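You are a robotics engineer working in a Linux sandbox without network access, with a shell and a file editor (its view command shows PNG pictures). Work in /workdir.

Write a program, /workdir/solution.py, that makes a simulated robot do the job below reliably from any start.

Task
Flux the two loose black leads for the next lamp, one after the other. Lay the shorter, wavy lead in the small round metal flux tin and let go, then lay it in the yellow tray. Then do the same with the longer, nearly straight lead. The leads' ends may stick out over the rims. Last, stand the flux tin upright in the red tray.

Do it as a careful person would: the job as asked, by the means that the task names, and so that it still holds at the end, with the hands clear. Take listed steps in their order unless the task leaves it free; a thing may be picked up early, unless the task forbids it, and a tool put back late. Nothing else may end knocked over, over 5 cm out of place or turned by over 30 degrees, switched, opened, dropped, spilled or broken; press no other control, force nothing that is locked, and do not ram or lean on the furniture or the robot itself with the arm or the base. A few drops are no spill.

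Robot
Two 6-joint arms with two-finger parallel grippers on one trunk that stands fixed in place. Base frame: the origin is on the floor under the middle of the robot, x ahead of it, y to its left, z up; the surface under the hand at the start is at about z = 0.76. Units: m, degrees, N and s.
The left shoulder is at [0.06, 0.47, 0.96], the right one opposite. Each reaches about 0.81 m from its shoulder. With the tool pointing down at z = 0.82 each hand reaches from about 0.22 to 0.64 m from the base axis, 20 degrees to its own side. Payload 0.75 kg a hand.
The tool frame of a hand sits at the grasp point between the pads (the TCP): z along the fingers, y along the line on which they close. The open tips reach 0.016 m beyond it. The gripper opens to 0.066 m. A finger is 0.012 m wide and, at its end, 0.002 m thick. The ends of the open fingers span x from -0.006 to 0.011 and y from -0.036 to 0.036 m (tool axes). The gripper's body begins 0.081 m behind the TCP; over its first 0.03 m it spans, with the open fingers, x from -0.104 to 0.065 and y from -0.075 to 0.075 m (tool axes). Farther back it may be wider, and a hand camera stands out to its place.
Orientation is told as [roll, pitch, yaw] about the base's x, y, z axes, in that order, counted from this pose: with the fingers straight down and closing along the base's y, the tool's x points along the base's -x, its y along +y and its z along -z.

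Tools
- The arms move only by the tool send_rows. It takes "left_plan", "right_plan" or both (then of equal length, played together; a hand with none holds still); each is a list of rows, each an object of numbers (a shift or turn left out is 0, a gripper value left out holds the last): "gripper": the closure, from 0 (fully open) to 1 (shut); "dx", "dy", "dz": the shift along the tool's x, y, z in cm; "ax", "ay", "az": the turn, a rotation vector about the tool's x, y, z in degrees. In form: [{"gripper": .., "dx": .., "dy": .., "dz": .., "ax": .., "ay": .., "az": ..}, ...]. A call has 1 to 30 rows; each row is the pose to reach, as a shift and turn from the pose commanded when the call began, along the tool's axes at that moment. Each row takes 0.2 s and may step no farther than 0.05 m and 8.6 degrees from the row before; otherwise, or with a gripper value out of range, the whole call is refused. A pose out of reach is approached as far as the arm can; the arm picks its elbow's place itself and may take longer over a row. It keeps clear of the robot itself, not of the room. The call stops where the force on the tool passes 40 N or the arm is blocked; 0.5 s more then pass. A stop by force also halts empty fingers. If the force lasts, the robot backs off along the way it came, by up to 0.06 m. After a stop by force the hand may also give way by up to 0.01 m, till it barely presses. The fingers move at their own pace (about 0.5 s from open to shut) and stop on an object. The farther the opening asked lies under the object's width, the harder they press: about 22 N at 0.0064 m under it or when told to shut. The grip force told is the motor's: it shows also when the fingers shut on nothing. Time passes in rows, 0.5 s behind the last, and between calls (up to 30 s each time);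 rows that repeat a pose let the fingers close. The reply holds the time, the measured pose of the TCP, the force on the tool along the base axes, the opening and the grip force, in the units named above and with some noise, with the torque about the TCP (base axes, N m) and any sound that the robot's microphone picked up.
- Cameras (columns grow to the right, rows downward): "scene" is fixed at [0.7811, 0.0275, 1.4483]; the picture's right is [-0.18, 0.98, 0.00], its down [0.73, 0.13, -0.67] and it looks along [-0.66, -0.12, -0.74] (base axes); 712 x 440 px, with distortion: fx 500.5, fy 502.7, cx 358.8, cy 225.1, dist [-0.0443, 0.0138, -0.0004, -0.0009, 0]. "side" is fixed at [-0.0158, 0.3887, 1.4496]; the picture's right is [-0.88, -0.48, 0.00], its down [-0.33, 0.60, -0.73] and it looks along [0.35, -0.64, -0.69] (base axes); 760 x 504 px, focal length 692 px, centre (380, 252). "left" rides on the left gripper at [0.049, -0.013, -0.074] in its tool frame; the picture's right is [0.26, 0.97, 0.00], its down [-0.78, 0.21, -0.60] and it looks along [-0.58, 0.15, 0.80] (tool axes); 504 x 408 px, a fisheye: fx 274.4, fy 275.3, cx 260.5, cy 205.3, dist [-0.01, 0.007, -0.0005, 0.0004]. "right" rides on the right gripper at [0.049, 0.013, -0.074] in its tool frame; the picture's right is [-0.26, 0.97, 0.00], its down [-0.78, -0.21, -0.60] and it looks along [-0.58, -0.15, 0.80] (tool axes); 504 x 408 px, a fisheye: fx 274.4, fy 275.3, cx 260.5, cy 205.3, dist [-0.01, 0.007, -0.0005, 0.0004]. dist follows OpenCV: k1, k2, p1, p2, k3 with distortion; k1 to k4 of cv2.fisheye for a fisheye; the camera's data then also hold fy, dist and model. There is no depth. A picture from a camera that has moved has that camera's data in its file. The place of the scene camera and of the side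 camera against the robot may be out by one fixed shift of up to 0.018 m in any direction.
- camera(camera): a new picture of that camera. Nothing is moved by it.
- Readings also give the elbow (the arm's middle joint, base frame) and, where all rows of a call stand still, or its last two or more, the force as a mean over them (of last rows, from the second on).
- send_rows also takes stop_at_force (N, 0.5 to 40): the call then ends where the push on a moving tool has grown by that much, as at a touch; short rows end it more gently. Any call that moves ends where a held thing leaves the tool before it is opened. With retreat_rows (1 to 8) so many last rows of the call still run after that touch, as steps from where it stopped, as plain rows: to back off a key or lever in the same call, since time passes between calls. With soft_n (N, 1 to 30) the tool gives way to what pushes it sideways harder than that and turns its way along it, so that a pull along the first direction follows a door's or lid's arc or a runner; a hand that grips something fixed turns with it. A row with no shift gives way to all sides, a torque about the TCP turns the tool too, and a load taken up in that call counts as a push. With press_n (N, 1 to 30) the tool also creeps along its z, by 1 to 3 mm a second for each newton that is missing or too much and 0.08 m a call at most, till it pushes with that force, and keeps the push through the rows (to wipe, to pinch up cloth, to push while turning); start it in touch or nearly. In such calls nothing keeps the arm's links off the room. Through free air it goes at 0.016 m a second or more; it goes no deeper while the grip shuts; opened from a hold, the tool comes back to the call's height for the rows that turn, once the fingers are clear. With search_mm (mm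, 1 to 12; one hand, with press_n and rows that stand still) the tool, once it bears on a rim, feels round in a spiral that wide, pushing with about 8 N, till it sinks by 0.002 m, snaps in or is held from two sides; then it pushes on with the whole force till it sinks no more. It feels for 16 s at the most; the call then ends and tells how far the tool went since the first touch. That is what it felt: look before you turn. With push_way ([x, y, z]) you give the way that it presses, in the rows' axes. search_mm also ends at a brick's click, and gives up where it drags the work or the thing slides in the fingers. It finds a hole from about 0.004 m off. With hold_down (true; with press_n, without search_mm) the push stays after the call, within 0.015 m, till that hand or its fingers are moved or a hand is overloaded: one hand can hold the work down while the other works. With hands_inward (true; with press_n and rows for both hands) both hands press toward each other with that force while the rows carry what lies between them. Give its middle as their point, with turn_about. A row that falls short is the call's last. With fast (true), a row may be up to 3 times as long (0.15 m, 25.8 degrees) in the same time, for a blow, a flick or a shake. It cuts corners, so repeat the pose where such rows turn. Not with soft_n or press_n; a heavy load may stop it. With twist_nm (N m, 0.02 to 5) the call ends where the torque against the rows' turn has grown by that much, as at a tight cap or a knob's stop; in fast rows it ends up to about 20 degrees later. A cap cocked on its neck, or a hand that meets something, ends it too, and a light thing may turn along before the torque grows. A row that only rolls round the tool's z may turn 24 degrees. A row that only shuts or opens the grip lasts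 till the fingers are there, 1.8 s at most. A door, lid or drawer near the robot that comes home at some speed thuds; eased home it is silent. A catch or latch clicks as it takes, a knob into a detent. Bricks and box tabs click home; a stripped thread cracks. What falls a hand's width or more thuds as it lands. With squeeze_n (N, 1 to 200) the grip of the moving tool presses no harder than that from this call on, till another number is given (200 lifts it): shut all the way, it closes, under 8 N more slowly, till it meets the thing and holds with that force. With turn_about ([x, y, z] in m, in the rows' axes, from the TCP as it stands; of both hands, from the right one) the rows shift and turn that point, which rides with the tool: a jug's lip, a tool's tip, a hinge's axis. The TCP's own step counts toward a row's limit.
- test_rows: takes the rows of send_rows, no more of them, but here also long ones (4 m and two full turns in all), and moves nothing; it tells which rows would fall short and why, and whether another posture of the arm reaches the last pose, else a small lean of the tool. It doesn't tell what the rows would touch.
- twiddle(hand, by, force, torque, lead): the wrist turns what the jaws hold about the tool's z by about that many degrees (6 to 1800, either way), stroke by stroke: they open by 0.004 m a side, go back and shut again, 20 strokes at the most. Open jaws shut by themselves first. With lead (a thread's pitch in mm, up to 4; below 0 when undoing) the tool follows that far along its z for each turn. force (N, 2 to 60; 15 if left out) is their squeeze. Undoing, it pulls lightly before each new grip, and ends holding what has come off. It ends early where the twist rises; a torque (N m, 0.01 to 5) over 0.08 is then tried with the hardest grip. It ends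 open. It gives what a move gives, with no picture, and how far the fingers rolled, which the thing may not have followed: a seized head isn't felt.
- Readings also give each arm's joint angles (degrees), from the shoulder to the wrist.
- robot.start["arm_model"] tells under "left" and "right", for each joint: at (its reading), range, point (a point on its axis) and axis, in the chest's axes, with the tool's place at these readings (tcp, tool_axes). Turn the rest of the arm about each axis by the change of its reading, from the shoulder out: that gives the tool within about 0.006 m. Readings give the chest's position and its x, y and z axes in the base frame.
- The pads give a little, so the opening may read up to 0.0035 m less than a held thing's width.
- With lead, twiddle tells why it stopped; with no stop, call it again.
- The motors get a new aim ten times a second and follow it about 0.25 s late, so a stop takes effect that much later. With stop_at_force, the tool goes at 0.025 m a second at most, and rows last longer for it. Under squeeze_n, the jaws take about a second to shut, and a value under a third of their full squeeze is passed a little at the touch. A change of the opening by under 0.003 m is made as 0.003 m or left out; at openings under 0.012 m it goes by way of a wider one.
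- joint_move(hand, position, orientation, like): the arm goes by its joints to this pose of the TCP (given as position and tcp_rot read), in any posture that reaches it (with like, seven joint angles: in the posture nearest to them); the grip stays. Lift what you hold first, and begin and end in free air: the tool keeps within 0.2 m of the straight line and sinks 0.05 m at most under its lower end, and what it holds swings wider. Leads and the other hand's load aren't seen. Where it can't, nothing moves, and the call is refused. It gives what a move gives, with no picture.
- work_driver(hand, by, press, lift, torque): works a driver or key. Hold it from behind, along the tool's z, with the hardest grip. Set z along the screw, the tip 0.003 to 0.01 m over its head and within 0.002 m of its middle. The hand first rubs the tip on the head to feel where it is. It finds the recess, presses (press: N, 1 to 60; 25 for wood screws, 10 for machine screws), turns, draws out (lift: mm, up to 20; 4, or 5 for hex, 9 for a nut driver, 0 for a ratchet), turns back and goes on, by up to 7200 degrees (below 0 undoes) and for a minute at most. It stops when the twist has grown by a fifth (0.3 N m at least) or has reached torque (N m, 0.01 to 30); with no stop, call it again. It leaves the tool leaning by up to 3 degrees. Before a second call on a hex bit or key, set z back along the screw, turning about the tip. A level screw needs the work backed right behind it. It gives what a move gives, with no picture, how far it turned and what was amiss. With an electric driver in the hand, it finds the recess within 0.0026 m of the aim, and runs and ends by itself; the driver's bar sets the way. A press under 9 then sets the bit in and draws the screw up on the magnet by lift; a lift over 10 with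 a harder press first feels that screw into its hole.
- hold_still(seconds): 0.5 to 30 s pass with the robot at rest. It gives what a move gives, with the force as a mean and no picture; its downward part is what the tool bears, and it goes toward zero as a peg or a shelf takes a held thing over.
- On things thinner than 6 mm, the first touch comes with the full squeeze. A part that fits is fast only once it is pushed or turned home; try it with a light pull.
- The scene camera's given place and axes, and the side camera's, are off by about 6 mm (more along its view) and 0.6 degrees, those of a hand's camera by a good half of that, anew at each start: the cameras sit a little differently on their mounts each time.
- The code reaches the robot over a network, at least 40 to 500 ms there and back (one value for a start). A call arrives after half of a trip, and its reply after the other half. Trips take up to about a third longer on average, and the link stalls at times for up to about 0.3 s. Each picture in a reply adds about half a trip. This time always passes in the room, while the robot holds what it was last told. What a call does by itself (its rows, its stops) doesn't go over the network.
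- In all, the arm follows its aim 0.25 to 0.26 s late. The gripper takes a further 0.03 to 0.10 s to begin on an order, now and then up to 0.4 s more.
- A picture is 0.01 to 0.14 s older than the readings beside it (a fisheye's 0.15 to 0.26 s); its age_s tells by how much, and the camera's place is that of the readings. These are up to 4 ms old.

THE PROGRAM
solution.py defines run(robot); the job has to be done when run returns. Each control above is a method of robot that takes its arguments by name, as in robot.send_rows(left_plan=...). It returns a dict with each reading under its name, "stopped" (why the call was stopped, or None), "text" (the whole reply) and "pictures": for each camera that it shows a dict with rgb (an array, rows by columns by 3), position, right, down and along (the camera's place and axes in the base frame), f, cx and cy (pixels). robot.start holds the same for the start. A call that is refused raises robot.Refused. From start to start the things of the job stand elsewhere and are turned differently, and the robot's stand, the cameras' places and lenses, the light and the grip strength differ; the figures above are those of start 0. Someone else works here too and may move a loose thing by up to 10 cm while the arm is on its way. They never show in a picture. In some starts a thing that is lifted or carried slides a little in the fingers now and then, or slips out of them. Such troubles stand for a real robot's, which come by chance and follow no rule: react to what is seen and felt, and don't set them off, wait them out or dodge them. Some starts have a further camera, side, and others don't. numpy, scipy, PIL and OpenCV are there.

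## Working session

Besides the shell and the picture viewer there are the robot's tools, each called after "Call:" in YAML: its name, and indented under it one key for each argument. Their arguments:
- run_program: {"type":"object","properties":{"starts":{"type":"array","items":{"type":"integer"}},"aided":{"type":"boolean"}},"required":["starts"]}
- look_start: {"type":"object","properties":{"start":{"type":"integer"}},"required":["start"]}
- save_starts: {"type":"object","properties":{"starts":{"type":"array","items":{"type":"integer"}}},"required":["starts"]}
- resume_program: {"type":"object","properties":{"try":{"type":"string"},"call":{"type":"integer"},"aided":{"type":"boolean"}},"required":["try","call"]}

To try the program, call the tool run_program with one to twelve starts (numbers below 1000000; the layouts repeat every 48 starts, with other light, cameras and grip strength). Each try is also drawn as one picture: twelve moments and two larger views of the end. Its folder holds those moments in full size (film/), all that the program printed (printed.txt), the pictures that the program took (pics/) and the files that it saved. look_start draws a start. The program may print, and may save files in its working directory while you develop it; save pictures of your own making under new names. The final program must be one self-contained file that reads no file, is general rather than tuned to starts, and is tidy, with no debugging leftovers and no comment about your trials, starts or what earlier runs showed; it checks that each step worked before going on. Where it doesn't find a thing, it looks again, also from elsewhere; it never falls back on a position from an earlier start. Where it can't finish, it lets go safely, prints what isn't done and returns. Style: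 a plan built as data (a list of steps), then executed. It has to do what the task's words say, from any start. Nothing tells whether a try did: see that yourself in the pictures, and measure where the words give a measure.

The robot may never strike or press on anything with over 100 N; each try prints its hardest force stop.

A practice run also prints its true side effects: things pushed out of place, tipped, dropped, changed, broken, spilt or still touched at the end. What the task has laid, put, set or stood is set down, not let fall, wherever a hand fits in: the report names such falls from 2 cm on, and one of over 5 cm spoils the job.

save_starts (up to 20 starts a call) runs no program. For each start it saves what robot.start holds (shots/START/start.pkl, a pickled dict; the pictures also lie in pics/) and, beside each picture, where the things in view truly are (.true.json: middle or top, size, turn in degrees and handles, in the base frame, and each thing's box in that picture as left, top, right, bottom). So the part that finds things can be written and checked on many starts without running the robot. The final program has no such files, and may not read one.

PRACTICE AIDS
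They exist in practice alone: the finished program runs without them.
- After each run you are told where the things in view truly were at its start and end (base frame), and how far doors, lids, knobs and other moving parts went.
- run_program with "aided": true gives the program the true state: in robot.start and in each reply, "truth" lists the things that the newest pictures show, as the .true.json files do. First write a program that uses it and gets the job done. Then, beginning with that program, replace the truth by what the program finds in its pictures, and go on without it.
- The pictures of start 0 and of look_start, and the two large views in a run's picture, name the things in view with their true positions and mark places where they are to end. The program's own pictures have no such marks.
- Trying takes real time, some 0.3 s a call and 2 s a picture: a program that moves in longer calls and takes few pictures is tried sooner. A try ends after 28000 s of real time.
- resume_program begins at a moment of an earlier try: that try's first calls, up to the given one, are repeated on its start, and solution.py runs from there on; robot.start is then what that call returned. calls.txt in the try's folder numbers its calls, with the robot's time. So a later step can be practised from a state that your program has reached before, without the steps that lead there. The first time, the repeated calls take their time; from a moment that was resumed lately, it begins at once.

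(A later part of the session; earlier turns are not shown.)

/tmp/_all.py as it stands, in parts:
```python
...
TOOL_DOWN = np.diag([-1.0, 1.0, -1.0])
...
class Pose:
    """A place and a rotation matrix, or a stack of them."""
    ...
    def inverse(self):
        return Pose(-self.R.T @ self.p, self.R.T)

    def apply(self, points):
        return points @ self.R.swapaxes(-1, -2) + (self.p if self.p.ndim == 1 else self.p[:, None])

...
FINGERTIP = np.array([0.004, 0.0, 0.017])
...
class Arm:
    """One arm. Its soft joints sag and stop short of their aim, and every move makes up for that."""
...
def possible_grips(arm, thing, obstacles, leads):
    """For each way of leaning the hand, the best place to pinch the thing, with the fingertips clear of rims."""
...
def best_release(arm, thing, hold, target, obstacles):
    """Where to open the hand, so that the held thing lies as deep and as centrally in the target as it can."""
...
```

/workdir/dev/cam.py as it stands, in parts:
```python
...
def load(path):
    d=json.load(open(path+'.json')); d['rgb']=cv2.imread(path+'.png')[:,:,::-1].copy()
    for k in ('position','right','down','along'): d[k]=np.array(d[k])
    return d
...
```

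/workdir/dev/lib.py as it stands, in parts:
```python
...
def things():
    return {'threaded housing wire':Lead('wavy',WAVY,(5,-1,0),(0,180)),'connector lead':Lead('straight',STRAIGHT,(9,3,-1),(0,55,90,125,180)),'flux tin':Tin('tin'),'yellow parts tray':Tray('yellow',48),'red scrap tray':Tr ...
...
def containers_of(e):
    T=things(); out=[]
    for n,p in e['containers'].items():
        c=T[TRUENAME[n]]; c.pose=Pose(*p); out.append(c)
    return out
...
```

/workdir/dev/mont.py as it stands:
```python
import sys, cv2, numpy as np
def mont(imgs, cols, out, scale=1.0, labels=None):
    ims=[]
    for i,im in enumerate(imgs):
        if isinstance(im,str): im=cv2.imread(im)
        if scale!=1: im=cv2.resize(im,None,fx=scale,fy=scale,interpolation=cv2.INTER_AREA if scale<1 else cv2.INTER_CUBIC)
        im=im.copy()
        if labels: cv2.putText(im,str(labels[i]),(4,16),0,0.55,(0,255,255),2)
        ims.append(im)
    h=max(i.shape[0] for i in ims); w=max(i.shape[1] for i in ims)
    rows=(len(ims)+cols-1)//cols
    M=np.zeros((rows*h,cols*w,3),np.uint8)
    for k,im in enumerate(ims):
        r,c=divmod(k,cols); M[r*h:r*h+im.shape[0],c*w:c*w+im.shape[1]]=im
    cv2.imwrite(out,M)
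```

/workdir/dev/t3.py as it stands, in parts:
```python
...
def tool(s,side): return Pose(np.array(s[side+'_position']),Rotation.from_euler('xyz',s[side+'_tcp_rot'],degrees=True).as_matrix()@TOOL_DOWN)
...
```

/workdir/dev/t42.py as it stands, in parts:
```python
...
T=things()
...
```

Call:
run_program:
  starts: [57,106,107,108,109,110,111,112]
  aided: true

```text
start 57: the program ran to its end; ended at 371 s after 196 calls; force stops 0; side effects: none; picture: runs/034_start57/film.png
truly, at the start (base frame, m): threaded housing wire middle [0.263, 0.155, 0.765], turned -152.0 degrees; flux tin middle [0.325, -0.053, 0.771], turned -41.0 degrees; yellow parts tray middle [0.407, 0.089, 0.774], turned -110.0 degrees; connector lead middle [0.366, -0.245, 0.762], turned 59.0 degrees; red scrap tray middle [0.46, -0.08, 0.774], turned -90.0 degrees; tester switch middle [0.542, -0.26, 0.786], turned to -11.0 degrees (shut -11.0, open 11.0); board offcut middle [0.281, 0.213, 0.761], turned -124.0 degrees; board offcut middle [0.272, 0.231, 0.761], turned -96.0 degrees; board offcut middle [0.249, 0.249, 0.761], turned 173.0 degrees; long-nose pliers middle [0.474, 0.227, 0.766], turned -90.0 degrees; long-nose pliers handle middle [0.44, 0.235, 0.766], turned to 0.0 degrees (shut 14.0, open 0.0); bag of black screws middle [0.424, 0.285, 0.773]; wire stripper middle [0.362, 0.312, 0.764], turned -88.0 degrees; wire stripper handle middle [0.297, 0.311, 0.765], turned to -0.0 degrees (shut 38.0, open 0.0); fan switch middle [0.454, -0.42, 0.776], turned to -11.0 degrees (shut -11.0, open 11.0); board offcut middle [0.273, 0.327, 0.761], turned -176.0 degrees
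truly, at the end (base frame, m): threaded housing wire middle [0.417, 0.089, 0.772], turned -137.0 degrees; flux tin middle [0.46, -0.076, 0.775], turned -60.0 degrees; yellow parts tray middle [0.407, 0.089, 0.774], turned -110.0 degrees; connector lead middle [0.404, 0.109, 0.783], turned 121.0 degrees; red scrap tray middle [0.461, -0.078, 0.774], turned -90.0 degrees; wire stripper handle middle [0.297, 0.311, 0.765], turned to -0.0 degrees (shut 38.0, open 0.0); board offcut middle [0.273, 0.327, 0.761], turned -176.0 degrees; soldering iron middle [0.426, 0.55, 0.861], turned 52.0 degrees; led strip middle [0.262, 0.439, 0.764], turned -88.0 degrees; led strip middle [0.278, 0.452, 0.766], turned -90.0 degrees; wire stripper middle [0.362, 0.312, 0.764], turned -88.0 degrees; led strip middle [0.252, 0.44, 0.763], turned 94.0 degrees; led strip middle [0.319, 0.469, 0.765], turned 106.0 degrees; board offcut middle [0.249, 0.249, 0.761], turned 173.0 degrees; led strip middle [0.287, 0.483, 0.766], turned -90.0 degrees; led strip middle [0.303, 0.478, 0.763], turned 89.0 degrees
truly, parts that move: tester switch turns from -11 (shut) to 11 (open) degrees: -11 at the start, -11 to -11 on the way, -11 at the end; long-nose pliers handle turns from 14 (shut) to 0 (open) degrees: 0 at the start, 0 to 0 on the way, 0 at the end; wire stripper handle turns from 38 (shut) to 0 (open) degrees: -0 at the start, -0 to -0 on the way, -0 at the end; fan switch turns from -11 (shut) to 11 (open) degrees: -11 at the start, -11 to -11 on the way, -11 at the end; solder reel turns from 0 (shut) to 360 (open) degrees: -0 at the start, -0 to -0 on the way, -0 at the end; tester clamp arm turns from 0 (shut) to 105 (open) degrees: 105 at the start, 105 to 105 on the way, 105 at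 the end; fan rotor turns from 0 (shut) to 360 (open) degrees: 0.1 at the start, 0.1 to 0.1 on the way, 0.1 at the end
All done.
calls 196 pics 40 t 370.9 real 421

start 106: the program ran to its end; ended at 343 s after 201 calls; force stops 0; side effects: none; picture: runs/034_start106/film.png
truly, at the start (base frame, m): threaded housing wire middle [0.245, 0.045, 0.764], turned -95.0 degrees; flux tin middle [0.385, -0.015, 0.771], turned -175.0 degrees; yellow parts tray middle [0.461, 0.091, 0.774], turned -6.0 degrees; connector lead middle [0.402, -0.155, 0.762], turned 127.0 degrees; red scrap tray middle [0.51, -0.08, 0.774], turned -90.0 degrees; board offcut middle [0.331, 0.213, 0.761], turned -124.0 degrees; board offcut middle [0.322, 0.231, 0.761], turned -96.0 degrees; board offcut middle [0.299, 0.249, 0.761], turned 173.0 degrees; insulation scrap middle [0.342, 0.262, 0.761], turned -122.0 degrees; insulation scrap middle [0.302, 0.277, 0.761], turned -144.0 degrees; wire stripper handle middle [0.347, 0.311, 0.765], turned to -0.0 degrees (shut 38.0, open 0.0); insulation scrap middle [0.295, 0.32, 0.761], turned -178.0 degrees; board offcut middle [0.323, 0.327, 0.761], turned -176.0 degrees; wire stripper middle [0.412, 0.312, 0.764], turned -88.0 degrees; insulation scrap middle [0.316, 0.333, 0.761], turned -170.0 degrees; long-nose pliers handle middle [0.49, 0.235, 0.766], turned to 0.0 degrees (shut 14.0, open 0.0)
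truly, at the end (base frame, m): threaded housing wire middle [0.467, 0.094, 0.769], turned -33.0 degrees; flux tin middle [0.51, -0.079, 0.775], turned 128.0 degrees; yellow parts tray middle [0.465, 0.088, 0.774], turned -6.0 degrees; connector lead middle [0.454, 0.097, 0.78], turned 155.0 degrees; red scrap tray middle [0.511, -0.078, 0.774], turned -90.0 degrees; board offcut middle [0.323, 0.327, 0.761], turned -176.0 degrees; wire stripper handle middle [0.347, 0.311, 0.765], turned to -0.0 degrees (shut 38.0, open 0.0); led strip middle [0.312, 0.439, 0.764], turned -88.0 degrees; led strip middle [0.302, 0.44, 0.763], turned 94.0 degrees; led strip middle [0.328, 0.452, 0.766], turned -90.0 degrees; insulation scrap middle [0.342, 0.262, 0.761], turned -122.0 degrees; board offcut middle [0.299, 0.249, 0.761], turned 173.0 degrees; led strip middle [0.293, 0.47, 0.761], turned -90.0 degrees; led strip middle [0.337, 0.483, 0.766], turned -90.0 degrees; board offcut middle [0.322, 0.231, 0.761], turned -96.0 degrees; led strip middle [0.369, 0.469, 0.765], turned 106.0 degrees
truly, parts that move: wire stripper handle turns from 38 (shut) to 0 (open) degrees: -0 at the start, -0 to -0 on the way, -0 at the end; long-nose pliers handle turns from 14 (shut) to 0 (open) degrees: 0 at the start, 0 to 0 on the way, 0 at the end; solder reel turns from 0 (shut) to 360 (open) degrees: -0 at the start, -0 to -0 on the way, -0 at the end; tester switch turns from -11 (shut) to 11 (open) degrees: -11 at the start, -11 to -11 on the way, -11 at the end; tester clamp arm turns from 0 (shut) to 105 (open) degrees: 105 at the start, 105 to 105 on the way, 105 at the end; fan switch turns from -11 (shut) to 11 (open) degrees: -11 at the start, -11 to -11 on the way, -11 at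 the end
All done.
calls 201 pics 40 t 342.9 real 402

start 107: the program ran to its end; ended at 291 s after 179 calls; force stops 0; side effects: none; picture: runs/034_start107/film.png
truly, at the start (base frame, m): threaded housing wire middle [0.276, 0.017, 0.765], turned -80.0 degrees; flux tin middle [0.284, -0.178, 0.771], turned -6.0 degrees; yellow parts tray middle [0.438, 0.023, 0.774], turned 10.0 degrees; connector lead middle [0.378, -0.321, 0.762], turned -120.0 degrees; red scrap tray middle [0.434, -0.166, 0.774], turned -13.0 degrees; board offcut middle [0.281, 0.163, 0.761], turned -124.0 degrees; long-nose pliers middle [0.474, 0.177, 0.766], turned -90.0 degrees; long-nose pliers handle middle [0.44, 0.185, 0.766], turned to 0.0 degrees (shut 14.0, open 0.0); board offcut middle [0.272, 0.181, 0.761], turned -96.0 degrees; board offcut middle [0.249, 0.199, 0.761], turned 173.0 degrees; bag of black screws middle [0.424, 0.235, 0.773]; wire stripper middle [0.362, 0.262, 0.764], turned -88.0 degrees; fan rotor middle [0.5, -0.51, 0.844], turned to 0.1 degrees (shut 0.0, open 360.0); tester switch middle [0.542, -0.31, 0.786], turned to -11.0 degrees (shut -11.0, open 11.0); wire stripper handle middle [0.297, 0.261, 0.765], turned to -0.0 degrees (shut 38.0, open 0.0); fan switch middle [0.454, -0.47, 0.776], turned to -11.0 degrees (shut -11.0, open 11.0)
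truly, at the end (base frame, m): threaded housing wire middle [0.437, 0.021, 0.769], turned 158.0 degrees; flux tin middle [0.436, -0.163, 0.775], turned 25.0 degrees; yellow parts tray middle [0.432, 0.019, 0.774], turned 10.0 degrees; connector lead middle [0.456, 0.014, 0.787], turned -167.0 degrees; red scrap tray middle [0.436, -0.166, 0.774], turned -13.0 degrees; soldering iron middle [0.426, 0.5, 0.861], turned 52.0 degrees; led strip middle [0.278, 0.402, 0.766], turned -90.0 degrees; led strip middle [0.261, 0.389, 0.764], turned -88.0 degrees; led strip middle [0.252, 0.39, 0.763], turned 94.0 degrees; led strip middle [0.318, 0.419, 0.765], turned 106.0 degrees; led strip middle [0.287, 0.433, 0.766], turned -90.0 degrees; led strip middle [0.303, 0.429, 0.763], turned 89.0 degrees; led strip middle [0.278, 0.428, 0.762], turned -91.0 degrees; board offcut middle [0.273, 0.277, 0.761], turned -176.0 degrees; wire stripper handle middle [0.297, 0.261, 0.765], turned to -0.0 degrees (shut 38.0, open 0.0); led strip middle [0.316, 0.431, 0.761], turned -90.0 degrees
truly, parts that move: long-nose pliers handle turns from 14 (shut) to 0 (open) degrees: 0 at the start, 0 to 0 on the way, 0 at the end; fan rotor turns from 0 (shut) to 360 (open) degrees: 0.1 at the start, 0.1 to 0.1 on the way, 0.1 at the end; tester switch turns from -11 (shut) to 11 (open) degrees: -11 at the start, -11 to -11 on the way, -11 at the end; wire stripper handle turns from 38 (shut) to 0 (open) degrees: -0 at the start, -0 to -0 on the way, -0 at the end; fan switch turns from -11 (shut) to 11 (open) degrees: -11 at the start, -11 to -11 on the way, -11 at the end; solder reel turns from 0 (shut) to 360 (open) degrees: -0 at the start, -0 to -0 on the way, -0 at the end
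All done.
calls 179 pics 35 t 290.6 real 343

start 108: the program ran to its end; ended at 499 s after 267 calls; force stops 0; side effects: none; picture: runs/034_start108/film.png
truly, at the start (base frame, m): threaded housing wire middle [0.232, 0.082, 0.765], turned -92.0 degrees; flux tin middle [0.311, -0.052, 0.771], turned 116.0 degrees; yellow parts tray middle [0.443, 0.049, 0.774], turned -89.0 degrees; connector lead middle [0.312, -0.201, 0.762], turned -75.0 degrees; red scrap tray middle [0.469, -0.163, 0.774], turned -174.0 degrees; tester switch middle [0.542, -0.26, 0.786], turned to -11.0 degrees (shut -11.0, open 11.0); board offcut middle [0.281, 0.213, 0.761], turned -124.0 degrees; board offcut middle [0.272, 0.231, 0.761], turned -96.0 degrees; board offcut middle [0.249, 0.249, 0.761], turned 173.0 degrees; tester clamp arm middle [0.674, -0.2, 0.876], turned to 105.0 degrees (shut 0.0, open 105.0); fan rotor middle [0.5, -0.46, 0.844], turned to 0.1 degrees (shut 0.0, open 360.0); long-nose pliers middle [0.474, 0.227, 0.766], turned -90.0 degrees; fan switch middle [0.454, -0.42, 0.776], turned to -11.0 degrees (shut -11.0, open 11.0); long-nose pliers handle middle [0.44, 0.235, 0.766], turned to 0.0 degrees (shut 14.0, open 0.0); fume extractor fan middle [0.5, -0.46, 0.837], turned -90.0 degrees; wire stripper handle middle [0.297, 0.311, 0.765], turned to -0.0 degrees (shut 38.0, open 0.0)
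truly, at the end (base frame, m): threaded housing wire middle [0.429, 0.041, 0.771], turned 65.0 degrees; flux tin middle [0.468, -0.159, 0.775], turned 92.0 degrees; yellow parts tray middle [0.44, 0.042, 0.774], turned -90.0 degrees; connector lead middle [0.428, 0.055, 0.782], turned 138.0 degrees; red scrap tray middle [0.47, -0.162, 0.774], turned -174.0 degrees; wire stripper handle middle [0.297, 0.311, 0.765], turned to -0.0 degrees (shut 38.0, open 0.0); board offcut middle [0.273, 0.327, 0.761], turned -176.0 degrees; soldering iron middle [0.426, 0.55, 0.861], turned 52.0 degrees; wire stripper middle [0.362, 0.312, 0.764], turned -88.0 degrees; led strip middle [0.262, 0.439, 0.764], turned -88.0 degrees; led strip middle [0.278, 0.452, 0.766], turned -90.0 degrees; led strip middle [0.252, 0.44, 0.763], turned 94.0 degrees; led strip middle [0.319, 0.469, 0.765], turned 106.0 degrees; board offcut middle [0.249, 0.249, 0.761], turned 173.0 degrees; bag of black screws middle [0.424, 0.285, 0.773]; led strip middle [0.303, 0.478, 0.763], turned 89.0 degrees
truly, parts that move: tester switch turns from -11 (shut) to 11 (open) degrees: -11 at the start, -11 to -11 on the way, -11 at the end; tester clamp arm turns from 0 (shut) to 105 (open) degrees: 105 at the start, 105 to 105 on the way, 105 at the end; fan rotor turns from 0 (shut) to 360 (open) degrees: 0.1 at the start, 0.1 to 0.1 on the way, 0.1 at the end; fan switch turns from -11 (shut) to 11 (open) degrees: -11 at the start, -11 to -11 on the way, -11 at the end; long-nose pliers handle turns from 14 (shut) to 0 (open) degrees: 0 at the start, 0 to 0 on the way, 0 at the end; wire stripper handle turns from 38 (shut) to 0 (open) degrees: -0 at the start, -0 to -0 on the way, -0 at the end; solder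 reel turns from 0 (shut) to 360 (open) degrees: -0 at the start, -0 to -0 on the way, -0 at the end
Taking the straight lead into the flux tin: the right arm was stopped: stopped in row 2 (right hand): the held thing left the tool; the commanded pose is now the measured one.
While letting go: the straight lead isn't in the fingers.
Taking the straight lead into the yellow tray: the yellow tray isn't where it was.
While letting go: the left hand can't reach where the straight lead has to go.
All done.
calls 267 pics 67 t 498.9 real 569

start 109: the program ran to its end; ended at 365 s after 205 calls; force stops 0; side effects: none; picture: runs/034_start109/film.png
truly, at the start (base frame, m): threaded housing wire middle [0.279, 0.072, 0.765], turned -131.0 degrees; flux tin middle [0.333, -0.045, 0.771], turned 106.0 degrees; yellow parts tray middle [0.423, 0.078, 0.774], turned -18.0 degrees; connector lead middle [0.343, -0.233, 0.762], turned -78.0 degrees; red scrap tray middle [0.46, -0.08, 0.774], turned -90.0 degrees; board offcut middle [0.281, 0.213, 0.761], turned -124.0 degrees; board offcut middle [0.272, 0.231, 0.761], turned -96.0 degrees; board offcut middle [0.249, 0.249, 0.761], turned 173.0 degrees; tester switch middle [0.542, -0.26, 0.786], turned to -11.0 degrees (shut -11.0, open 11.0); insulation scrap middle [0.292, 0.262, 0.761], turned -122.0 degrees; insulation scrap middle [0.252, 0.277, 0.761], turned -144.0 degrees; long-nose pliers middle [0.474, 0.227, 0.766], turned -90.0 degrees; long-nose pliers handle middle [0.44, 0.235, 0.766], turned to 0.0 degrees (shut 14.0, open 0.0); wire stripper handle middle [0.297, 0.311, 0.765], turned to -0.0 degrees (shut 38.0, open 0.0); bag of black screws middle [0.424, 0.285, 0.773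]; wire stripper middle [0.362, 0.312, 0.764], turned -88.0 degrees
truly, at the end (base frame, m): threaded housing wire middle [0.425, 0.077, 0.769], turned -48.0 degrees; flux tin middle [0.462, -0.081, 0.775], turned 75.0 degrees; yellow parts tray middle [0.426, 0.074, 0.774], turned -18.0 degrees; connector lead middle [0.415, 0.092, 0.781], turned -32.0 degrees; red scrap tray middle [0.461, -0.079, 0.774], turned -90.0 degrees; wire stripper handle middle [0.297, 0.311, 0.765], turned to -0.0 degrees (shut 38.0, open 0.0); insulation scrap middle [0.278, 0.354, 0.761], turned -70.0 degrees; insulation scrap middle [0.282, 0.338, 0.761], turned -83.0 degrees; insulation scrap middle [0.274, 0.347, 0.761], turned -92.0 degrees; board offcut middle [0.273, 0.327, 0.761], turned -176.0 degrees; insulation scrap middle [0.259, 0.362, 0.761], turned -107.0 degrees; soldering iron middle [0.426, 0.55, 0.861], turned 52.0 degrees; wire stripper middle [0.362, 0.312, 0.764], turned -88.0 degrees; led strip middle [0.262, 0.439, 0.764], turned -88.0 degrees; led strip middle [0.278, 0.452, 0.766], turned -90.0 degrees; insulation scrap middle [0.292, 0.262, 0.761], turned -122.0 degrees
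truly, parts that move: tester switch turns from -11 (shut) to 11 (open) degrees: -11 at the start, -11 to -11 on the way, -11 at the end; long-nose pliers handle turns from 14 (shut) to 0 (open) degrees: 0 at the start, 0 to 0 on the way, 0 at the end; wire stripper handle turns from 38 (shut) to 0 (open) degrees: -0 at the start, -0 to -0 on the way, -0 at the end; solder reel turns from 0 (shut) to 360 (open) degrees: -0 at the start, -0 to -0 on the way, -0 at the end; fan rotor turns from 0 (shut) to 360 (open) degrees: 0.1 at the start, 0.1 to 0.1 on the way, 0.1 at the end; fan switch turns from -11 (shut) to 11 (open) degrees: -11 at the start, -11 to -11 on the way, -11 at the end; tester clamp arm turns from 0 (shut) to 105 (open) degrees: 105 at the start, 105 to 105 on the way, 105 at the end
All done.
calls 205 pics 40 t 365.2 real 415

start 110: the program ran to its end; ended at 378 s after 193 calls; force stops 0; side effects: none; picture: runs/034_start110/film.png
truly, at the start (base frame, m): threaded housing wire middle [0.285, 0.104, 0.765], turned -70.0 degrees; flux tin middle [0.249, -0.048, 0.771], turned -49.0 degrees; yellow parts tray middle [0.427, 0.104, 0.774], turned 15.0 degrees; connector lead middle [0.367, -0.226, 0.762], turned 34.0 degrees; red scrap tray middle [0.439, -0.043, 0.774], turned -164.0 degrees; board offcut middle [0.281, 0.213, 0.761], turned -124.0 degrees; board offcut middle [0.272, 0.231, 0.761], turned -96.0 degrees; board offcut middle [0.249, 0.249, 0.761], turned 173.0 degrees; tester switch middle [0.542, -0.26, 0.786], turned to -11.0 degrees (shut -11.0, open 11.0); insulation scrap middle [0.292, 0.262, 0.761], turned -122.0 degrees; wire stripper handle middle [0.297, 0.311, 0.765], turned to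 -0.0 degrees (shut 38.0, open 0.0); long-nose pliers middle [0.474, 0.227, 0.766], turned -90.0 degrees; long-nose pliers handle middle [0.44, 0.235, 0.766], turned to 0.0 degrees (shut 14.0, open 0.0); wire stripper middle [0.362, 0.312, 0.764], turned -88.0 degrees; board offcut middle [0.273, 0.327, 0.761], turned -176.0 degrees; bag of black screws middle [0.424, 0.285, 0.773]
truly, at the end (base frame, m): threaded housing wire middle [0.426, 0.109, 0.769], turned -14.0 degrees; flux tin middle [0.441, -0.039, 0.775], turned -110.0 degrees; yellow parts tray middle [0.427, 0.104, 0.774], turned 15.0 degrees; connector lead middle [0.405, 0.11, 0.781], turned 174.0 degrees; red scrap tray middle [0.44, -0.041, 0.774], turned -164.0 degrees; wire stripper handle middle [0.297, 0.311, 0.765], turned to -0.0 degrees (shut 38.0, open 0.0); board offcut middle [0.273, 0.327, 0.761], turned -176.0 degrees; wire stripper middle [0.362, 0.312, 0.764], turned -88.0 degrees; soldering iron middle [0.426, 0.55, 0.861], turned 52.0 degrees; led strip middle [0.261, 0.439, 0.764], turned -88.0 degrees; led strip middle [0.278, 0.452, 0.766], turned -90.0 degrees; led strip middle [0.252, 0.44, 0.763], turned 94.0 degrees; led strip middle [0.318, 0.469, 0.765], turned 106.0 degrees; board offcut middle [0.249, 0.249, 0.761], turned 173.0 degrees; led strip middle [0.303, 0.479, 0.763], turned 89.0 degrees; led strip middle [0.287, 0.483, 0.766], turned -90.0 degrees
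truly, parts that move: tester switch turns from -11 (shut) to 11 (open) degrees: -11 at the start, -11 to -11 on the way, -11 at the end; wire stripper handle turns from 38 (shut) to 0 (open) degrees: -0 at the start, -0 to -0 on the way, -0 at the end; long-nose pliers handle turns from 14 (shut) to 0 (open) degrees: 0 at the start, 0 to 0 on the way, 0 at the end; solder reel turns from 0 (shut) to 360 (open) degrees: -0 at the start, -0 to -0 on the way, -0 at the end; fan rotor turns from 0 (shut) to 360 (open) degrees: 0.1 at the start, 0.1 to 0.1 on the way, 0.1 at the end; fan switch turns from -11 (shut) to 11 (open) degrees: -11 at the start, -11 to -11 on the way, -11 at the end; tester clamp arm turns from 0 (shut) to 105 (open) degrees: 105 at the start, 105 to 105 on the way, 105 at the end
All done.
calls 193 pics 40 t 377.9 real 437

start 111: the program ran to its end; ended at 410 s after 238 calls; force stops 0; side effects: none; picture: runs/034_start111/film.png
truly, at the start (base frame, m): threaded housing wire middle [0.351, 0.072, 0.765], turned 72.0 degrees; flux tin middle [0.295, -0.067, 0.771], turned 120.0 degrees; yellow parts tray middle [0.482, 0.067, 0.774], turned -170.0 degrees; connector lead middle [0.402, -0.254, 0.762], turned 103.0 degrees; red scrap tray middle [0.51, -0.08, 0.774], turned -90.0 degrees; board offcut middle [0.331, 0.213, 0.761], turned -124.0 degrees; board offcut middle [0.322, 0.231, 0.761], turned -96.0 degrees; board offcut middle [0.299, 0.249, 0.761], turned 173.0 degrees; tester switch middle [0.592, -0.26, 0.786], turned to -11.0 degrees (shut -11.0, open 11.0); wire stripper handle middle [0.347, 0.311, 0.765], turned to -0.0 degrees (shut 38.0, open 0.0); long-nose pliers middle [0.524, 0.227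, 0.766], turned -90.0 degrees; long-nose pliers handle middle [0.49, 0.235, 0.766], turned to 0.0 degrees (shut 14.0, open 0.0); wire stripper middle [0.412, 0.312, 0.764], turned -88.0 degrees; bag of black screws middle [0.474, 0.285, 0.773]; board offcut middle [0.323, 0.327, 0.761], turned -176.0 degrees; fan switch middle [0.504, -0.42, 0.776], turned to -11.0 degrees (shut -11.0, open 11.0)
truly, at the end (base frame, m): threaded housing wire middle [0.493, 0.069, 0.781], turned 23.0 degrees; flux tin middle [0.511, -0.078, 0.775], turned 57.0 degrees; yellow parts tray middle [0.481, 0.068, 0.774], turned -169.0 degrees; connector lead middle [0.473, 0.057, 0.782], turned -120.0 degrees; red scrap tray middle [0.514, -0.077, 0.774], turned -90.0 degrees; board offcut middle [0.323, 0.327, 0.761], turned -176.0 degrees; wire stripper handle middle [0.347, 0.311, 0.765], turned to -0.0 degrees (shut 38.0, open 0.0); led strip middle [0.312, 0.439, 0.764], turned -88.0 degrees; led strip middle [0.302, 0.44, 0.763], turned 94.0 degrees; led strip middle [0.328, 0.452, 0.766], turned -90.0 degrees; board offcut middle [0.299, 0.249, 0.761], turned 173.0 degrees; led strip middle [0.293, 0.47, 0.761], turned -90.0 degrees; board offcut middle [0.322, 0.231, 0.761], turned -96.0 degrees; led strip middle [0.328, 0.478, 0.762], turned -91.0 degrees; led strip middle [0.337, 0.483, 0.766], turned -90.0 degrees; wire stripper middle [0.412, 0.312, 0.764], turned -88.0 degrees
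truly, parts that move: tester switch turns from -11 (shut) to 11 (open) degrees: -11 at the start, -11 to -11 on the way, -11 at the end; wire stripper handle turns from 38 (shut) to 0 (open) degrees: -0 at the start, -0 to -0 on the way, -0 at the end; long-nose pliers handle turns from 14 (shut) to 0 (open) degrees: 0 at the start, 0 to 0 on the way, 0 at the end; fan switch turns from -11 (shut) to 11 (open) degrees: -11 at the start, -11 to -11 on the way, -11 at the end; solder reel turns from 0 (shut) to 360 (open) degrees: -0 at the start, -0 to -0 on the way, -0 at the end; fan rotor turns from 0 (shut) to 360 (open) degrees: 0.1 at the start, 0.1 to 0.1 on the way, 0.1 at the end; tester clamp arm turns from 0 (shut) to 105 (open) degrees: 105 at the start, 105 to 105 on the way, 105 at the end
Taking the straight lead into the flux tin: the right arm was stopped: stopped in row 16 (right hand): the held thing left the tool; the commanded pose is now the measured one.
While letting go: the straight lead isn't in the fingers.
All done.
calls 238 pics 49 t 410.3 real 491

start 112: the program ran to its end; ended at 396 s after 229 calls; force stops 0; side effects: none; picture: runs/034_start112/film.png
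truly, at the start (base frame, m): threaded housing wire middle [0.302, 0.11, 0.765], turned 109.0 degrees; flux tin middle [0.295, -0.035, 0.771], turned -130.0 degrees; yellow parts tray middle [0.43, 0.078, 0.774], turned -95.0 degrees; connector lead middle [0.381, -0.24, 0.762], turned 136.0 degrees; red scrap tray middle [0.51, -0.08, 0.774], turned -90.0 degrees; board offcut middle [0.331, 0.213, 0.761], turned -124.0 degrees; board offcut middle [0.322, 0.231, 0.761], turned -96.0 degrees; board offcut middle [0.299, 0.249, 0.761], turned 173.0 degrees; insulation scrap middle [0.342, 0.262, 0.761], turned -122.0 degrees; wire stripper handle middle [0.347, 0.311, 0.765], turned to -0.0 degrees (shut 38.0, open 0.0); long-nose pliers middle [0.524, 0.227, 0.766], turned -90.0 degrees; long-nose pliers handle middle [0.49, 0.235, 0.766], turned to 0.0 degrees (shut 14.0, open 0.0); wire stripper middle [0.412, 0.312, 0.764], turned -88.0 degrees; bag of black screws middle [0.474, 0.285, 0.773]; board offcut middle [0.323, 0.327, 0.761], turned -176.0 degrees; bag of nylon washers middle [0.519, 0.326, 0.777]
truly, at the end (base frame, m): threaded housing wire middle [0.431, 0.065, 0.777], turned 123.0 degrees; flux tin middle [0.508, -0.075, 0.775], turned 143.0 degrees; yellow parts tray middle [0.431, 0.077, 0.774], turned -95.0 degrees; connector lead middle [0.419, 0.088, 0.78], turned 136.0 degrees; red scrap tray middle [0.512, -0.078, 0.774], turned -90.0 degrees; board offcut middle [0.323, 0.327, 0.761], turned -176.0 degrees; wire stripper handle middle [0.347, 0.311, 0.765], turned to -0.0 degrees (shut 38.0, open 0.0); led strip middle [0.311, 0.439, 0.764], turned -88.0 degrees; led strip middle [0.302, 0.44, 0.763], turned 94.0 degrees; led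 strip middle [0.328, 0.452, 0.766], turned -90.0 degrees; insulation scrap middle [0.342, 0.262, 0.761], turned -122.0 degrees; board offcut middle [0.299, 0.249, 0.761], turned 173.0 degrees; led strip middle [0.293, 0.47, 0.761], turned -90.0 degrees; board offcut middle [0.322, 0.231, 0.761], turned -96.0 degrees; wire stripper middle [0.412, 0.312, 0.764], turned -88.0 degrees; led strip middle [0.337, 0.483, 0.766], turned -90.0 degrees
truly, parts that move: wire stripper handle turns from 38 (shut) to 0 (open) degrees: -0 at the start, -0 to -0 on the way, -0 at the end; long-nose pliers handle turns from 14 (shut) to 0 (open) degrees: 0 at the start, 0 to 0 on the way, 0 at the end; tester switch turns from -11 (shut) to 11 (open) degrees: -11 at the start, -11 to -11 on the way, -11 at the end; solder reel turns from 0 (shut) to 360 (open) degrees: -0 at the start, -0 to -0 on the way, -0 at the end; tester clamp arm turns from 0 (shut) to 105 (open) degrees: 105 at the start, 105 to 105 on the way, 105 at the end; fan switch turns from -11 (shut) to 11 (open) degrees: -11 at the start, -11 to -11 on the way, -11 at the end; fan rotor turns from 0 (shut) to 360 (open) degrees: 0.1 at the start, 0.1 to 0.1 on the way, 0.1 at the end
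Taking the flux tin into the red tray: the right arm was stopped: stopped in row 10 (right hand): the held thing left the tool; the commanded pose is now the measured one.
While letting go: the flux tin isn't in the fingers.
All done.
calls 229 pics 46 t 395.5 real 451
```

```bash
cd /workdir/dev; python audit.py 034; grep -n "STEP" ../runs/034_start108/log.txt; awk '/STEP the straight lead into the yellow/{f=1} /STEP the flux tin/{f=0} f' ../runs/034_start108/log.txt | cut -c1-230
```

```text
034_start106 w>f: Tr L ok d5 z26(0..51)|w>y: Tl L ok d6 z9(3..15)|s>f: Tr L ok d7 z18(7..29)|s>y: Tl L [v21 y moved 5] ok d14 z20(4..35)|f>r: Tr L ok d1 z15(4..27)|w>y: ok d6 z9(3..15)|s>y: ok d14 z20(4..35)
034_start107 w>f: Tr L ok d3 z26(0..52)|w>y: Tr L [v11 y moved 7] ok d5 z9(3..15)|s>f: Tr L ok d9 z15(2..29)|s>y: Tr v17q0.73 L v19q0.64 ok d25 z27(4..51)|f>r: Tr L ok d3 z15(4..27)|w>y: ok d5 z9(3..15)|s>y: v25q0.64 ok d25 z27(4..51)
034_start108 w>f: Tl L ok d3 z26(0..52)|w>y: Tl L ok d11 z11(4..18)|s>f: Tr L !right arm was stopped:! !straight isn't in fing! Tr L ok d9 z14(0..28)|s>y: Tl v26q-0.01 v27q0.00 v28q0.00 v29q0.00 !yellow tray isn't wher! !left hand can't reach ! Tr L [v37 y moved 6] ok d18 z22(4..40)|f>r: Tr L ok d4 z15(4..27)|w>y: ok d11 z11(4..18)|s>y: ok d18 z22(4..40)
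034_start109 w>f: Tl L ok d1 z25(0..50)|w>y: Tl L ok d2 z9(3..15)|s>f: Tr L ok d8 z18(7..29)|s>y: Tl L ok d21 z21(5..37)|f>r: Tr L ok d2 z15(4..27)|w>y: ok d3 z9(3..15)|s>y: ok d21 z21(5..37)
034_start110 w>f: Tl L ok d1 z26(0..51)|w>y: Tl v10q0.74 L ok d5 z9(3..15)|s>f: Tr L ok d7 z18(7..29)|s>y: Tl L ok d23 z21(4..39)|f>r: Tr L ok d2 z15(4..27)|w>y: ok d5 z9(3..15)|s>y: ok d23 z21(4..39)
034_start111 w>f: Tl L ok d5 z24(0..48)|w>y: Tl L ok d12 z21(3..39)|s>f: Tr !right arm was stopped:! !straight isn't in fing! Tr L ok d5 z18(8..29)|s>y: Tl L ok d14 z22(3..40)|f>r: Tr L [v33 r moved 5] ok d3 z15(4..27)|w>y: ok d12 z21(3..39)|s>y: ok d14 z22(3..40)
034_start112 w>f: Tl L ok d1 z26(0..53)|w>y: Tl L ok d11 z17(3..31)|s>f: Tr L ok d5 z15(2..29)|s>y: Tl L ok d16 z20(4..35)|f>r: Tr !right arm was stopped:! !flux tin isn't in fing! Tr L ok d5 z15(4..27)|w>y: ok d12 z17(3..31)|s>y: ok d16 z20(4..35)
034_start57 w>f: Tl L ok d3 z26(0..52)|w>y: Tl v10q0.64 L ok d10 z12(4..21)|s>f: Tr L ok d1 z17(6..29)|s>y: Tl L ok d20 z23(4..42)|f>r: Tr L ok d2 z15(4..27)|w>y: ok d10 z12(4..21)|s>y: ok d20 z23(4..42)
6:[  0   0.0] STEP the wavy lead into the flux tin
33:[ 49 113.0] STEP the wavy lead into the yellow tray
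51:[ 80 161.1] STEP the straight lead into the flux tin
93:[150 279.8] STEP the straight lead into the yellow tray
140:[230 431.2] STEP the flux tin into the red tray
156:[258 474.1] STEP the wavy lead into the yellow tray
159:[262 481.7] STEP the straight lead into the yellow tray
[150 279.8] STEP the straight lead into the yellow tray
[152 283.5]    rise 3.2
[154 285.4]    rise 3.4
[154 285.4]   v23 examine straight lead q0.97 s1.00 (308,-45,782.0) rpy[ 91.  -1. -81.] d[-0. -3.  0.] 1.1s TRUE [307. -44. 774.] yaw -62.0 tilt 0 z [0.76, 0.788]
[155 296.4]    move r n=20 err [ 0.4 -2.2  2.5] at (300,-352,1002.5) rpy[ 1. -0.  0.] q[ 26.  -5. 107.   0.  77.  25.]
[156 301.9]    move l n=22 err [-2.1  0.5 -5.4] at (318,-7,859.8) rpy[  3.  -9. -81.] q[-61.  49.  62.  -0.  60.  20.]
[157 301.9]    rise 7.7
[159 303.9]    rise 0.3
[159 303.9]   v24 examine straight lead q0.97 s1.00 (304,-37,788.1) rpy[-75.  -1. 110.] d[-4.  8.  6.] 1.5s TRUE [307. -44. 774.] yaw -62.0 tilt 0 z [0.76, 0.788]
[159 303.9]  take left cost 35.0 (327,-92,798.0) rpy[ -0. -20. -69.] open 0.022 grounded False anchor [-62.   5.  -4.]
[161 311.1]   v25 follow straight lead q0.88 s0.42 (299,-37,788.1) rpy[-75.  -1. 106.] d[-5.  0. -0.] 0.1s TRUE [307. -44. 774.] yaw -62.0 tilt 0 z [0.76, 0.788]
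[162 313.3]    grip 0.022 -> 0.0223 push 0.4 z 835.4
[169 321.1]    sink 10 touch=False tipz=780.4 808.1/6 806.5/4 803.8/4 801.7/5 799.3/4 797.8/5
[170 322.8]    grip 0.0 -> 0.0028 push 4.0 z 796.8
[171 324.8]    move l n=4 err [-1.3  2.3 -4.2] at (316,-90,865.9) rpy[  0. -19. -72.] q[-65.  58.  44.  -3.  59.   9.]
[172 328.8]    move l n=14 err [-1.7 -3.2 -0.8] at (499,-14,894.6) rpy[ -1. -32. -48.] q[-47.  56.  47.  -2.  45.   2.]
[173 328.8]   v26 follow yellow tray q-0.01 s0.00 (429,69,788.0) rpy[ 0.  0. 98.] d[0. 0. 0.] 0.2s TRUE [443.  49. 774.] yaw -89.0 tilt 0 z [0.76, 0.788]
[177 333.3]   v27 follow yellow tray q0.00 s0.00 (459,56,788.0) rpy[ 0.  0. 92.] d[0. 0. 0.] 0.2s TRUE [443.  49. 774.] yaw -89.0 tilt 0 z [0.76, 0.788]
[181 337.8]   v28 follow yellow tray q0.00 s0.00 (458,56,788.0) rpy[ 0.  0. 92.] d[ 0.  0. -0.] 0.3s TRUE [443.  49. 774.] yaw -89.0 tilt 0 z [0.76, 0.788]
[184 342.2]    move l n=6 err [-1.2 -2.5  4.1] at (493,-48,898.4) rpy[ 13. -32. -73.] q[-50.  60.  39.   0.  46.  19.]
[185 342.2]   v29 follow yellow tray q0.00 s0.00 (458,56,788.0) rpy[ 0.  0. 92.] d[0. 0. 0.] 0.2s TRUE [443.  49. 774.] yaw -89.0 tilt 0 z [0.76, 0.788]
[187 342.2]  FAILED the yellow tray isn't where it was
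[188 342.2]  FAILED the left hand can't reach where the straight lead has to go
[190 348.8]    rise 3.6
[190 348.8]   v30 examine flux tin q0.96 s1.00 (306,-43,783.0) rpy[-0.  0.  0.] d[-0.  0.  0.] 0.1s TRUE [310. -50. 771.] yaw 117.0 tilt 0 z [0.76, 0.783]
[191 353.1]    move l n=11 err [ 0.3 -0.2  4.3] at (423,88,879.3) rpy[  0.  -0. -75.] q[-46.  50.  54.   0.  75.  28.]
[192 353.1]   v31 examine yellow tray q0.76 s1.00 (440,52,788.0) rpy[ 0.  0. 98.] d[0. 0. 0.] 0.2s TRUE [443.  49. 774.] yaw -89.0 tilt 0 z [0.76, 0.788]
[194 362.7]    move r n=15 err [-2.2  1.  -3.7] at (450,-174,871.3) rpy[ 0.  1. 15.] q[37. 44. 67.  1. 69. 22.]
[195 362.7]   v32 examine red tray q0.96 s0.99 (469,-165,788.0) rpy[0. 0. 4.] d[0. 0. 0.] 0.2s TRUE [ 469. -163.  774.] yaw -174.0 tilt 0 z [0.76, 0.788]
[196 369.3]    move r n=22 err [-2.7  1.4 -1. ] at (438,-42,946.3) rpy[-17. -10. 111.] q[ 48.  43.  57.   1.  61. -61.]
[198 371.2]    move r n=3 err [-2.9  2.   1.1] at (478,-28,961.6) rpy[-17. -10. 112.] q[ 46.  52.  38.   1.  70. -64.]
[199 371.2]   v33 examine straight lead q0.88 s0.73 (491,-50,796.7) rpy[  5.  -9. -78.] d[ 18. -55. -79.] 1.2s TRUE [491. -48. 781.] yaw -58.0 tilt 0 z [0.768, 0.794]
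[203 377.8]   v34 examine straight lead q0.81 s1.00 (496,-52,788.9) rpy[175.   1. 104.] d[ 5. -2. -8.] 1.3s TRUE [491. -48. 781.] yaw -58.0 tilt 0 z [0.768, 0.794]
[203 377.8]  take right cost 27.8 (491,-40,799.3) rpy[-30.   0. 105.] open 0.022 grounded False anchor [9. 7. 5.]
[205 384.4]   v35 follow straight lead q0.88 s0.79 (495,-55,788.9) rpy[175.   1. 104.] d[-1. -3. -0.] 0.1s TRUE [491. -48. 781.] yaw -58.0 tilt 0 z [0.768, 0.794]
[206 386.4]    grip 0.022 -> 0.022 push 3.4 z 837.2
[212 393.1]    sink 10 touch=False tipz=783.3 809.0/6 806.5/6 804.1/6 802.0/6 798.0/5
[213 394.8]    grip 0.0 -> 0.0025 push 5.4 z 798.5
[214 396.4]    move r n=2 err [-1.1 -1.2 -4.5] at (490,-46,817.4) rpy[-30.   0. 105.] q[ 50.  56.  61. -26.  41. -38.]
[216 406.4]    move r n=41 err [-0.2 -1.1 -2.8] at (451,30,826.2) rpy[ 24.  10. -60.] q[ 52.  61.  50.  -1.  44. 115.]
[217 406.4]   v36 follow yellow tray q0.91 s0.52 (443,44,788.0) rpy[ 0.  0. 90.] d[0. 0. 0.] 0.3s TRUE [443.  47. 774.] yaw -90.0 tilt 0 z [0.76, 0.788]
[217 406.4]  lay cost 23.3 (432,52,786.2) rpy[ 24.  10. -60.] open 0.022 thing (431,68,781.1) rpy[-131.   11.  -60.] width 0.0025
[223 415.1]    sink 6 touch=False tipz=771.9 793.3/3 791.2/4 790.1/5 788.2/5 786.6/5
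[224 416.8]    grip 0.022 -> 0.0214 push 4.7 z 786.5
[229 431.2]    move r n=3 err [ 0.7 -0.3  4.6] at (444,35,871.6) rpy[-19.  -8. 122.] q[ 52.  61.  38.   1.  61. -68.]
[230 431.2]   v37 examine straight lead q0.85 s1.00 (429,56,776.4) rpy[-84.  12. -59.] d[ -2. -12.  -5.] 1.6s TRUE [428.  55. 782.] yaw 138.0 tilt 0 z [0.764, 0.8]
[230 431.2]  result True
[262 481.7] STEP the straight lead into the yellow tray
[266 490.1]   v43 examine straight lead q0.94 s1.00 (432,54,773.4) rpy[-84.  13. -59.] d[ 2. -1. -3.] 1.7s TRUE [428.  55. 782.] yaw 138.0 tilt 0 z [0.764, 0.8]
[266 490.1]  result True
```

```bash
cd /workdir/dev; cat > t50.py <<'E'
from lib import *
class R:
    start={}
def mkarm(side,pose=None):
    a=Arm.__new__(Arm); a.side=side; o=1 if side=='left' else -1
    a.shoulder=np.array([0.06,0.47*o,0.96]); a.pose=pose or Pose(np.array([0.3,0.35*o,1.0]),TOOL_DOWN); return a
if __name__=='__main__':
  E={e['id']:e for e in pickle.load(open('/workdir/runs/034_start108/views.pkl','rb'))}
  for vid in ('v23','v24'):
    e=E[vid]; T=things(); th=T['connector lead']; th.pose=Pose(*e['after']); cs=containers_of(e); tray=[c for c in cs if c.name=='yellow'][0]
    print(vid,[(c.name,c.pose.p) for c in cs])
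    pts=th.pose.apply(th.body[::6]); print((pts*1000).round(0).T)
    for side in ('left','right'):
        arm=mkarm(side); G=possible_grips(arm,th,cs,[])
        G.sort(key=lambda g:g.cost)
        for g in G[:6]:
            r=best_release(arm,th,g.tool.inverse()@th.pose,tray,cs)
            print(side,round(g.cost,1),round(r.cost,1),((th.pose.inverse()@g.tool).apply(FINGERTIP)*1000).round(0),Rotation.from_matrix(g.tool.R@TOOL_DOWN).as_euler('xyz',degrees=True).round(0),g.opening)
E
python t50.py; python vm.py 034_start108 v23,v24,v25,v26 1 2>&1 | tail -1; cat vm.py
```

```text
v23 [('tin', array([ 0.3113, -0.0533,  0.783 ])), ('yellow', array([0.4437, 0.0482, 0.788 ])), ('red', array([ 0.469 , -0.1648,  0.788 ]))]
[[ 295.  297.  299.  301.  303.  305.  307.  309.  311.  313.  315.  316.  318.  319.  321.]
 [  43.   32.   20.    8.   -4.  -16.  -28.  -40.  -52.  -64.  -76.  -88. -100. -112. -123.]
 [ 776.  778.  780.  782.  783.  784.  785.  786.  786.  786.  785.  785.  783.  782.  781.]]
left 1.2 22.8 [ 6. -3. -1.] [ -0. -10. -81.] 0.022
left 1.3 22.8 [10. -3. -2.] [  7. -10. -82.] 0.022
left 1.9 22.7 [ 2. -2. -0.] [ -7. -10. -79.] 0.022
left 2.3 22.6 [10. -2. -3.] [ 17. -10. -83.] 0.022
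left 3.2 22.2 [11. -2. -1.] [ -0. -20. -81.] 0.022
left 3.4 22.1 [11. -2. -2.] [  7. -20. -83.] 0.022
right 0.7 28.2 [ 9. -3. -1.] [ 0.  0. 99.] 0.022
right 0.8 28.3 [ 9. -3. -2.] [ -7.   0. 100.] 0.022
right 0.9 28.1 [ 9. -3. -0.] [ 7.  0. 99.] 0.022
right 1.0 27.6 [ 9. -3. -1.] [  0.   0. -81.] 0.022
right 1.2 27.5 [ 9. -3. -0.] [ -7.  -0. -81.] 0.022
right 1.3 26.9 [10. -3. -1.] [ 0. 10. 99.] 0.022
v24 [('tin', array([ 0.3073, -0.0444,  0.783 ])), ('yellow', array([0.4287, 0.0692, 0.788 ])), ('red', array([ 0.469 , -0.1648,  0.788 ]))]
[[ 336.  332.  327.  323.  319.  314.  310.  306.  302.  298.  294.  290.  286.  282.  277.]
 [-121. -110.  -98.  -87.  -76.  -64.  -53.  -42.  -30.  -19.   -7.    4.   15.   27.   38.]
 [ 790.  789.  787.  786.  785.  784.  784.  784.  784.  785.  786.  787.  789.  791.  793.]]
left 1.3 14.1 [-0. 10. -3.] [ -0. -10. -70.] 0.022
left 1.5 14.1 [-0. 10. -4.] [  7. -10. -72.] 0.022
left 1.6 14.8 [-0. 10. -2.] [ -7. -10. -69.] 0.022
left 2.4 14.7 [-0.  9. -5.] [ 17.  -9. -74.] 0.022
left 2.5 15.2 [37.  9. -3.] [  0.   0. -71.] 0.022
left 2.6 15.2 [37.  8. -4.] [  7.   0. -72.] 0.022
right 0.9 30.2 [ 1. 10. -3.] [  0.   0. 110.] 0.022
right 1.1 30.1 [ 1. 10. -4.] [ -7.  -0. 109.] 0.022
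right 1.1 29.0 [ 1. 10. -3.] [  0.   0. -70.] 0.022
right 1.2 30.2 [ 1. 10. -2.] [  7.  -0. 110.] 0.022
right 1.3 27.7 [ 1. 10. -2.] [ -7.   0. -70.] 0.022
right 1.4 29.1 [ 1. 10. -4.] [  7.   0. -71.] 0.022
ValueError: invalid literal for int() with base 10: 'v23'
import sys,glob
sys.path.insert(0,'/workdir/dev')
from mont import *
d=glob.glob('/workdir/runs/'+sys.argv[1]+'*')[0]
fs=sorted(glob.glob(d+'/v*.jpg'))
if len(sys.argv)>2:
    ids=[]
    for a in sys.argv[2].split(','):
        ids+=list(range(int(a.split('-')[0]),int(a.split('-')[-1])+1))
    fs=[f for f in fs if int(f.split('/v')[-1][:-4]) in ids]
n=len(fs); cols=min(n,4 if n<=16 else 6)
mont(fs,cols,'/workdir/dev/m.png',float(sys.argv[3]) if len(sys.argv)>3 else (1 if n<=3 else 0.8 if n<=16 else 0.55))
```

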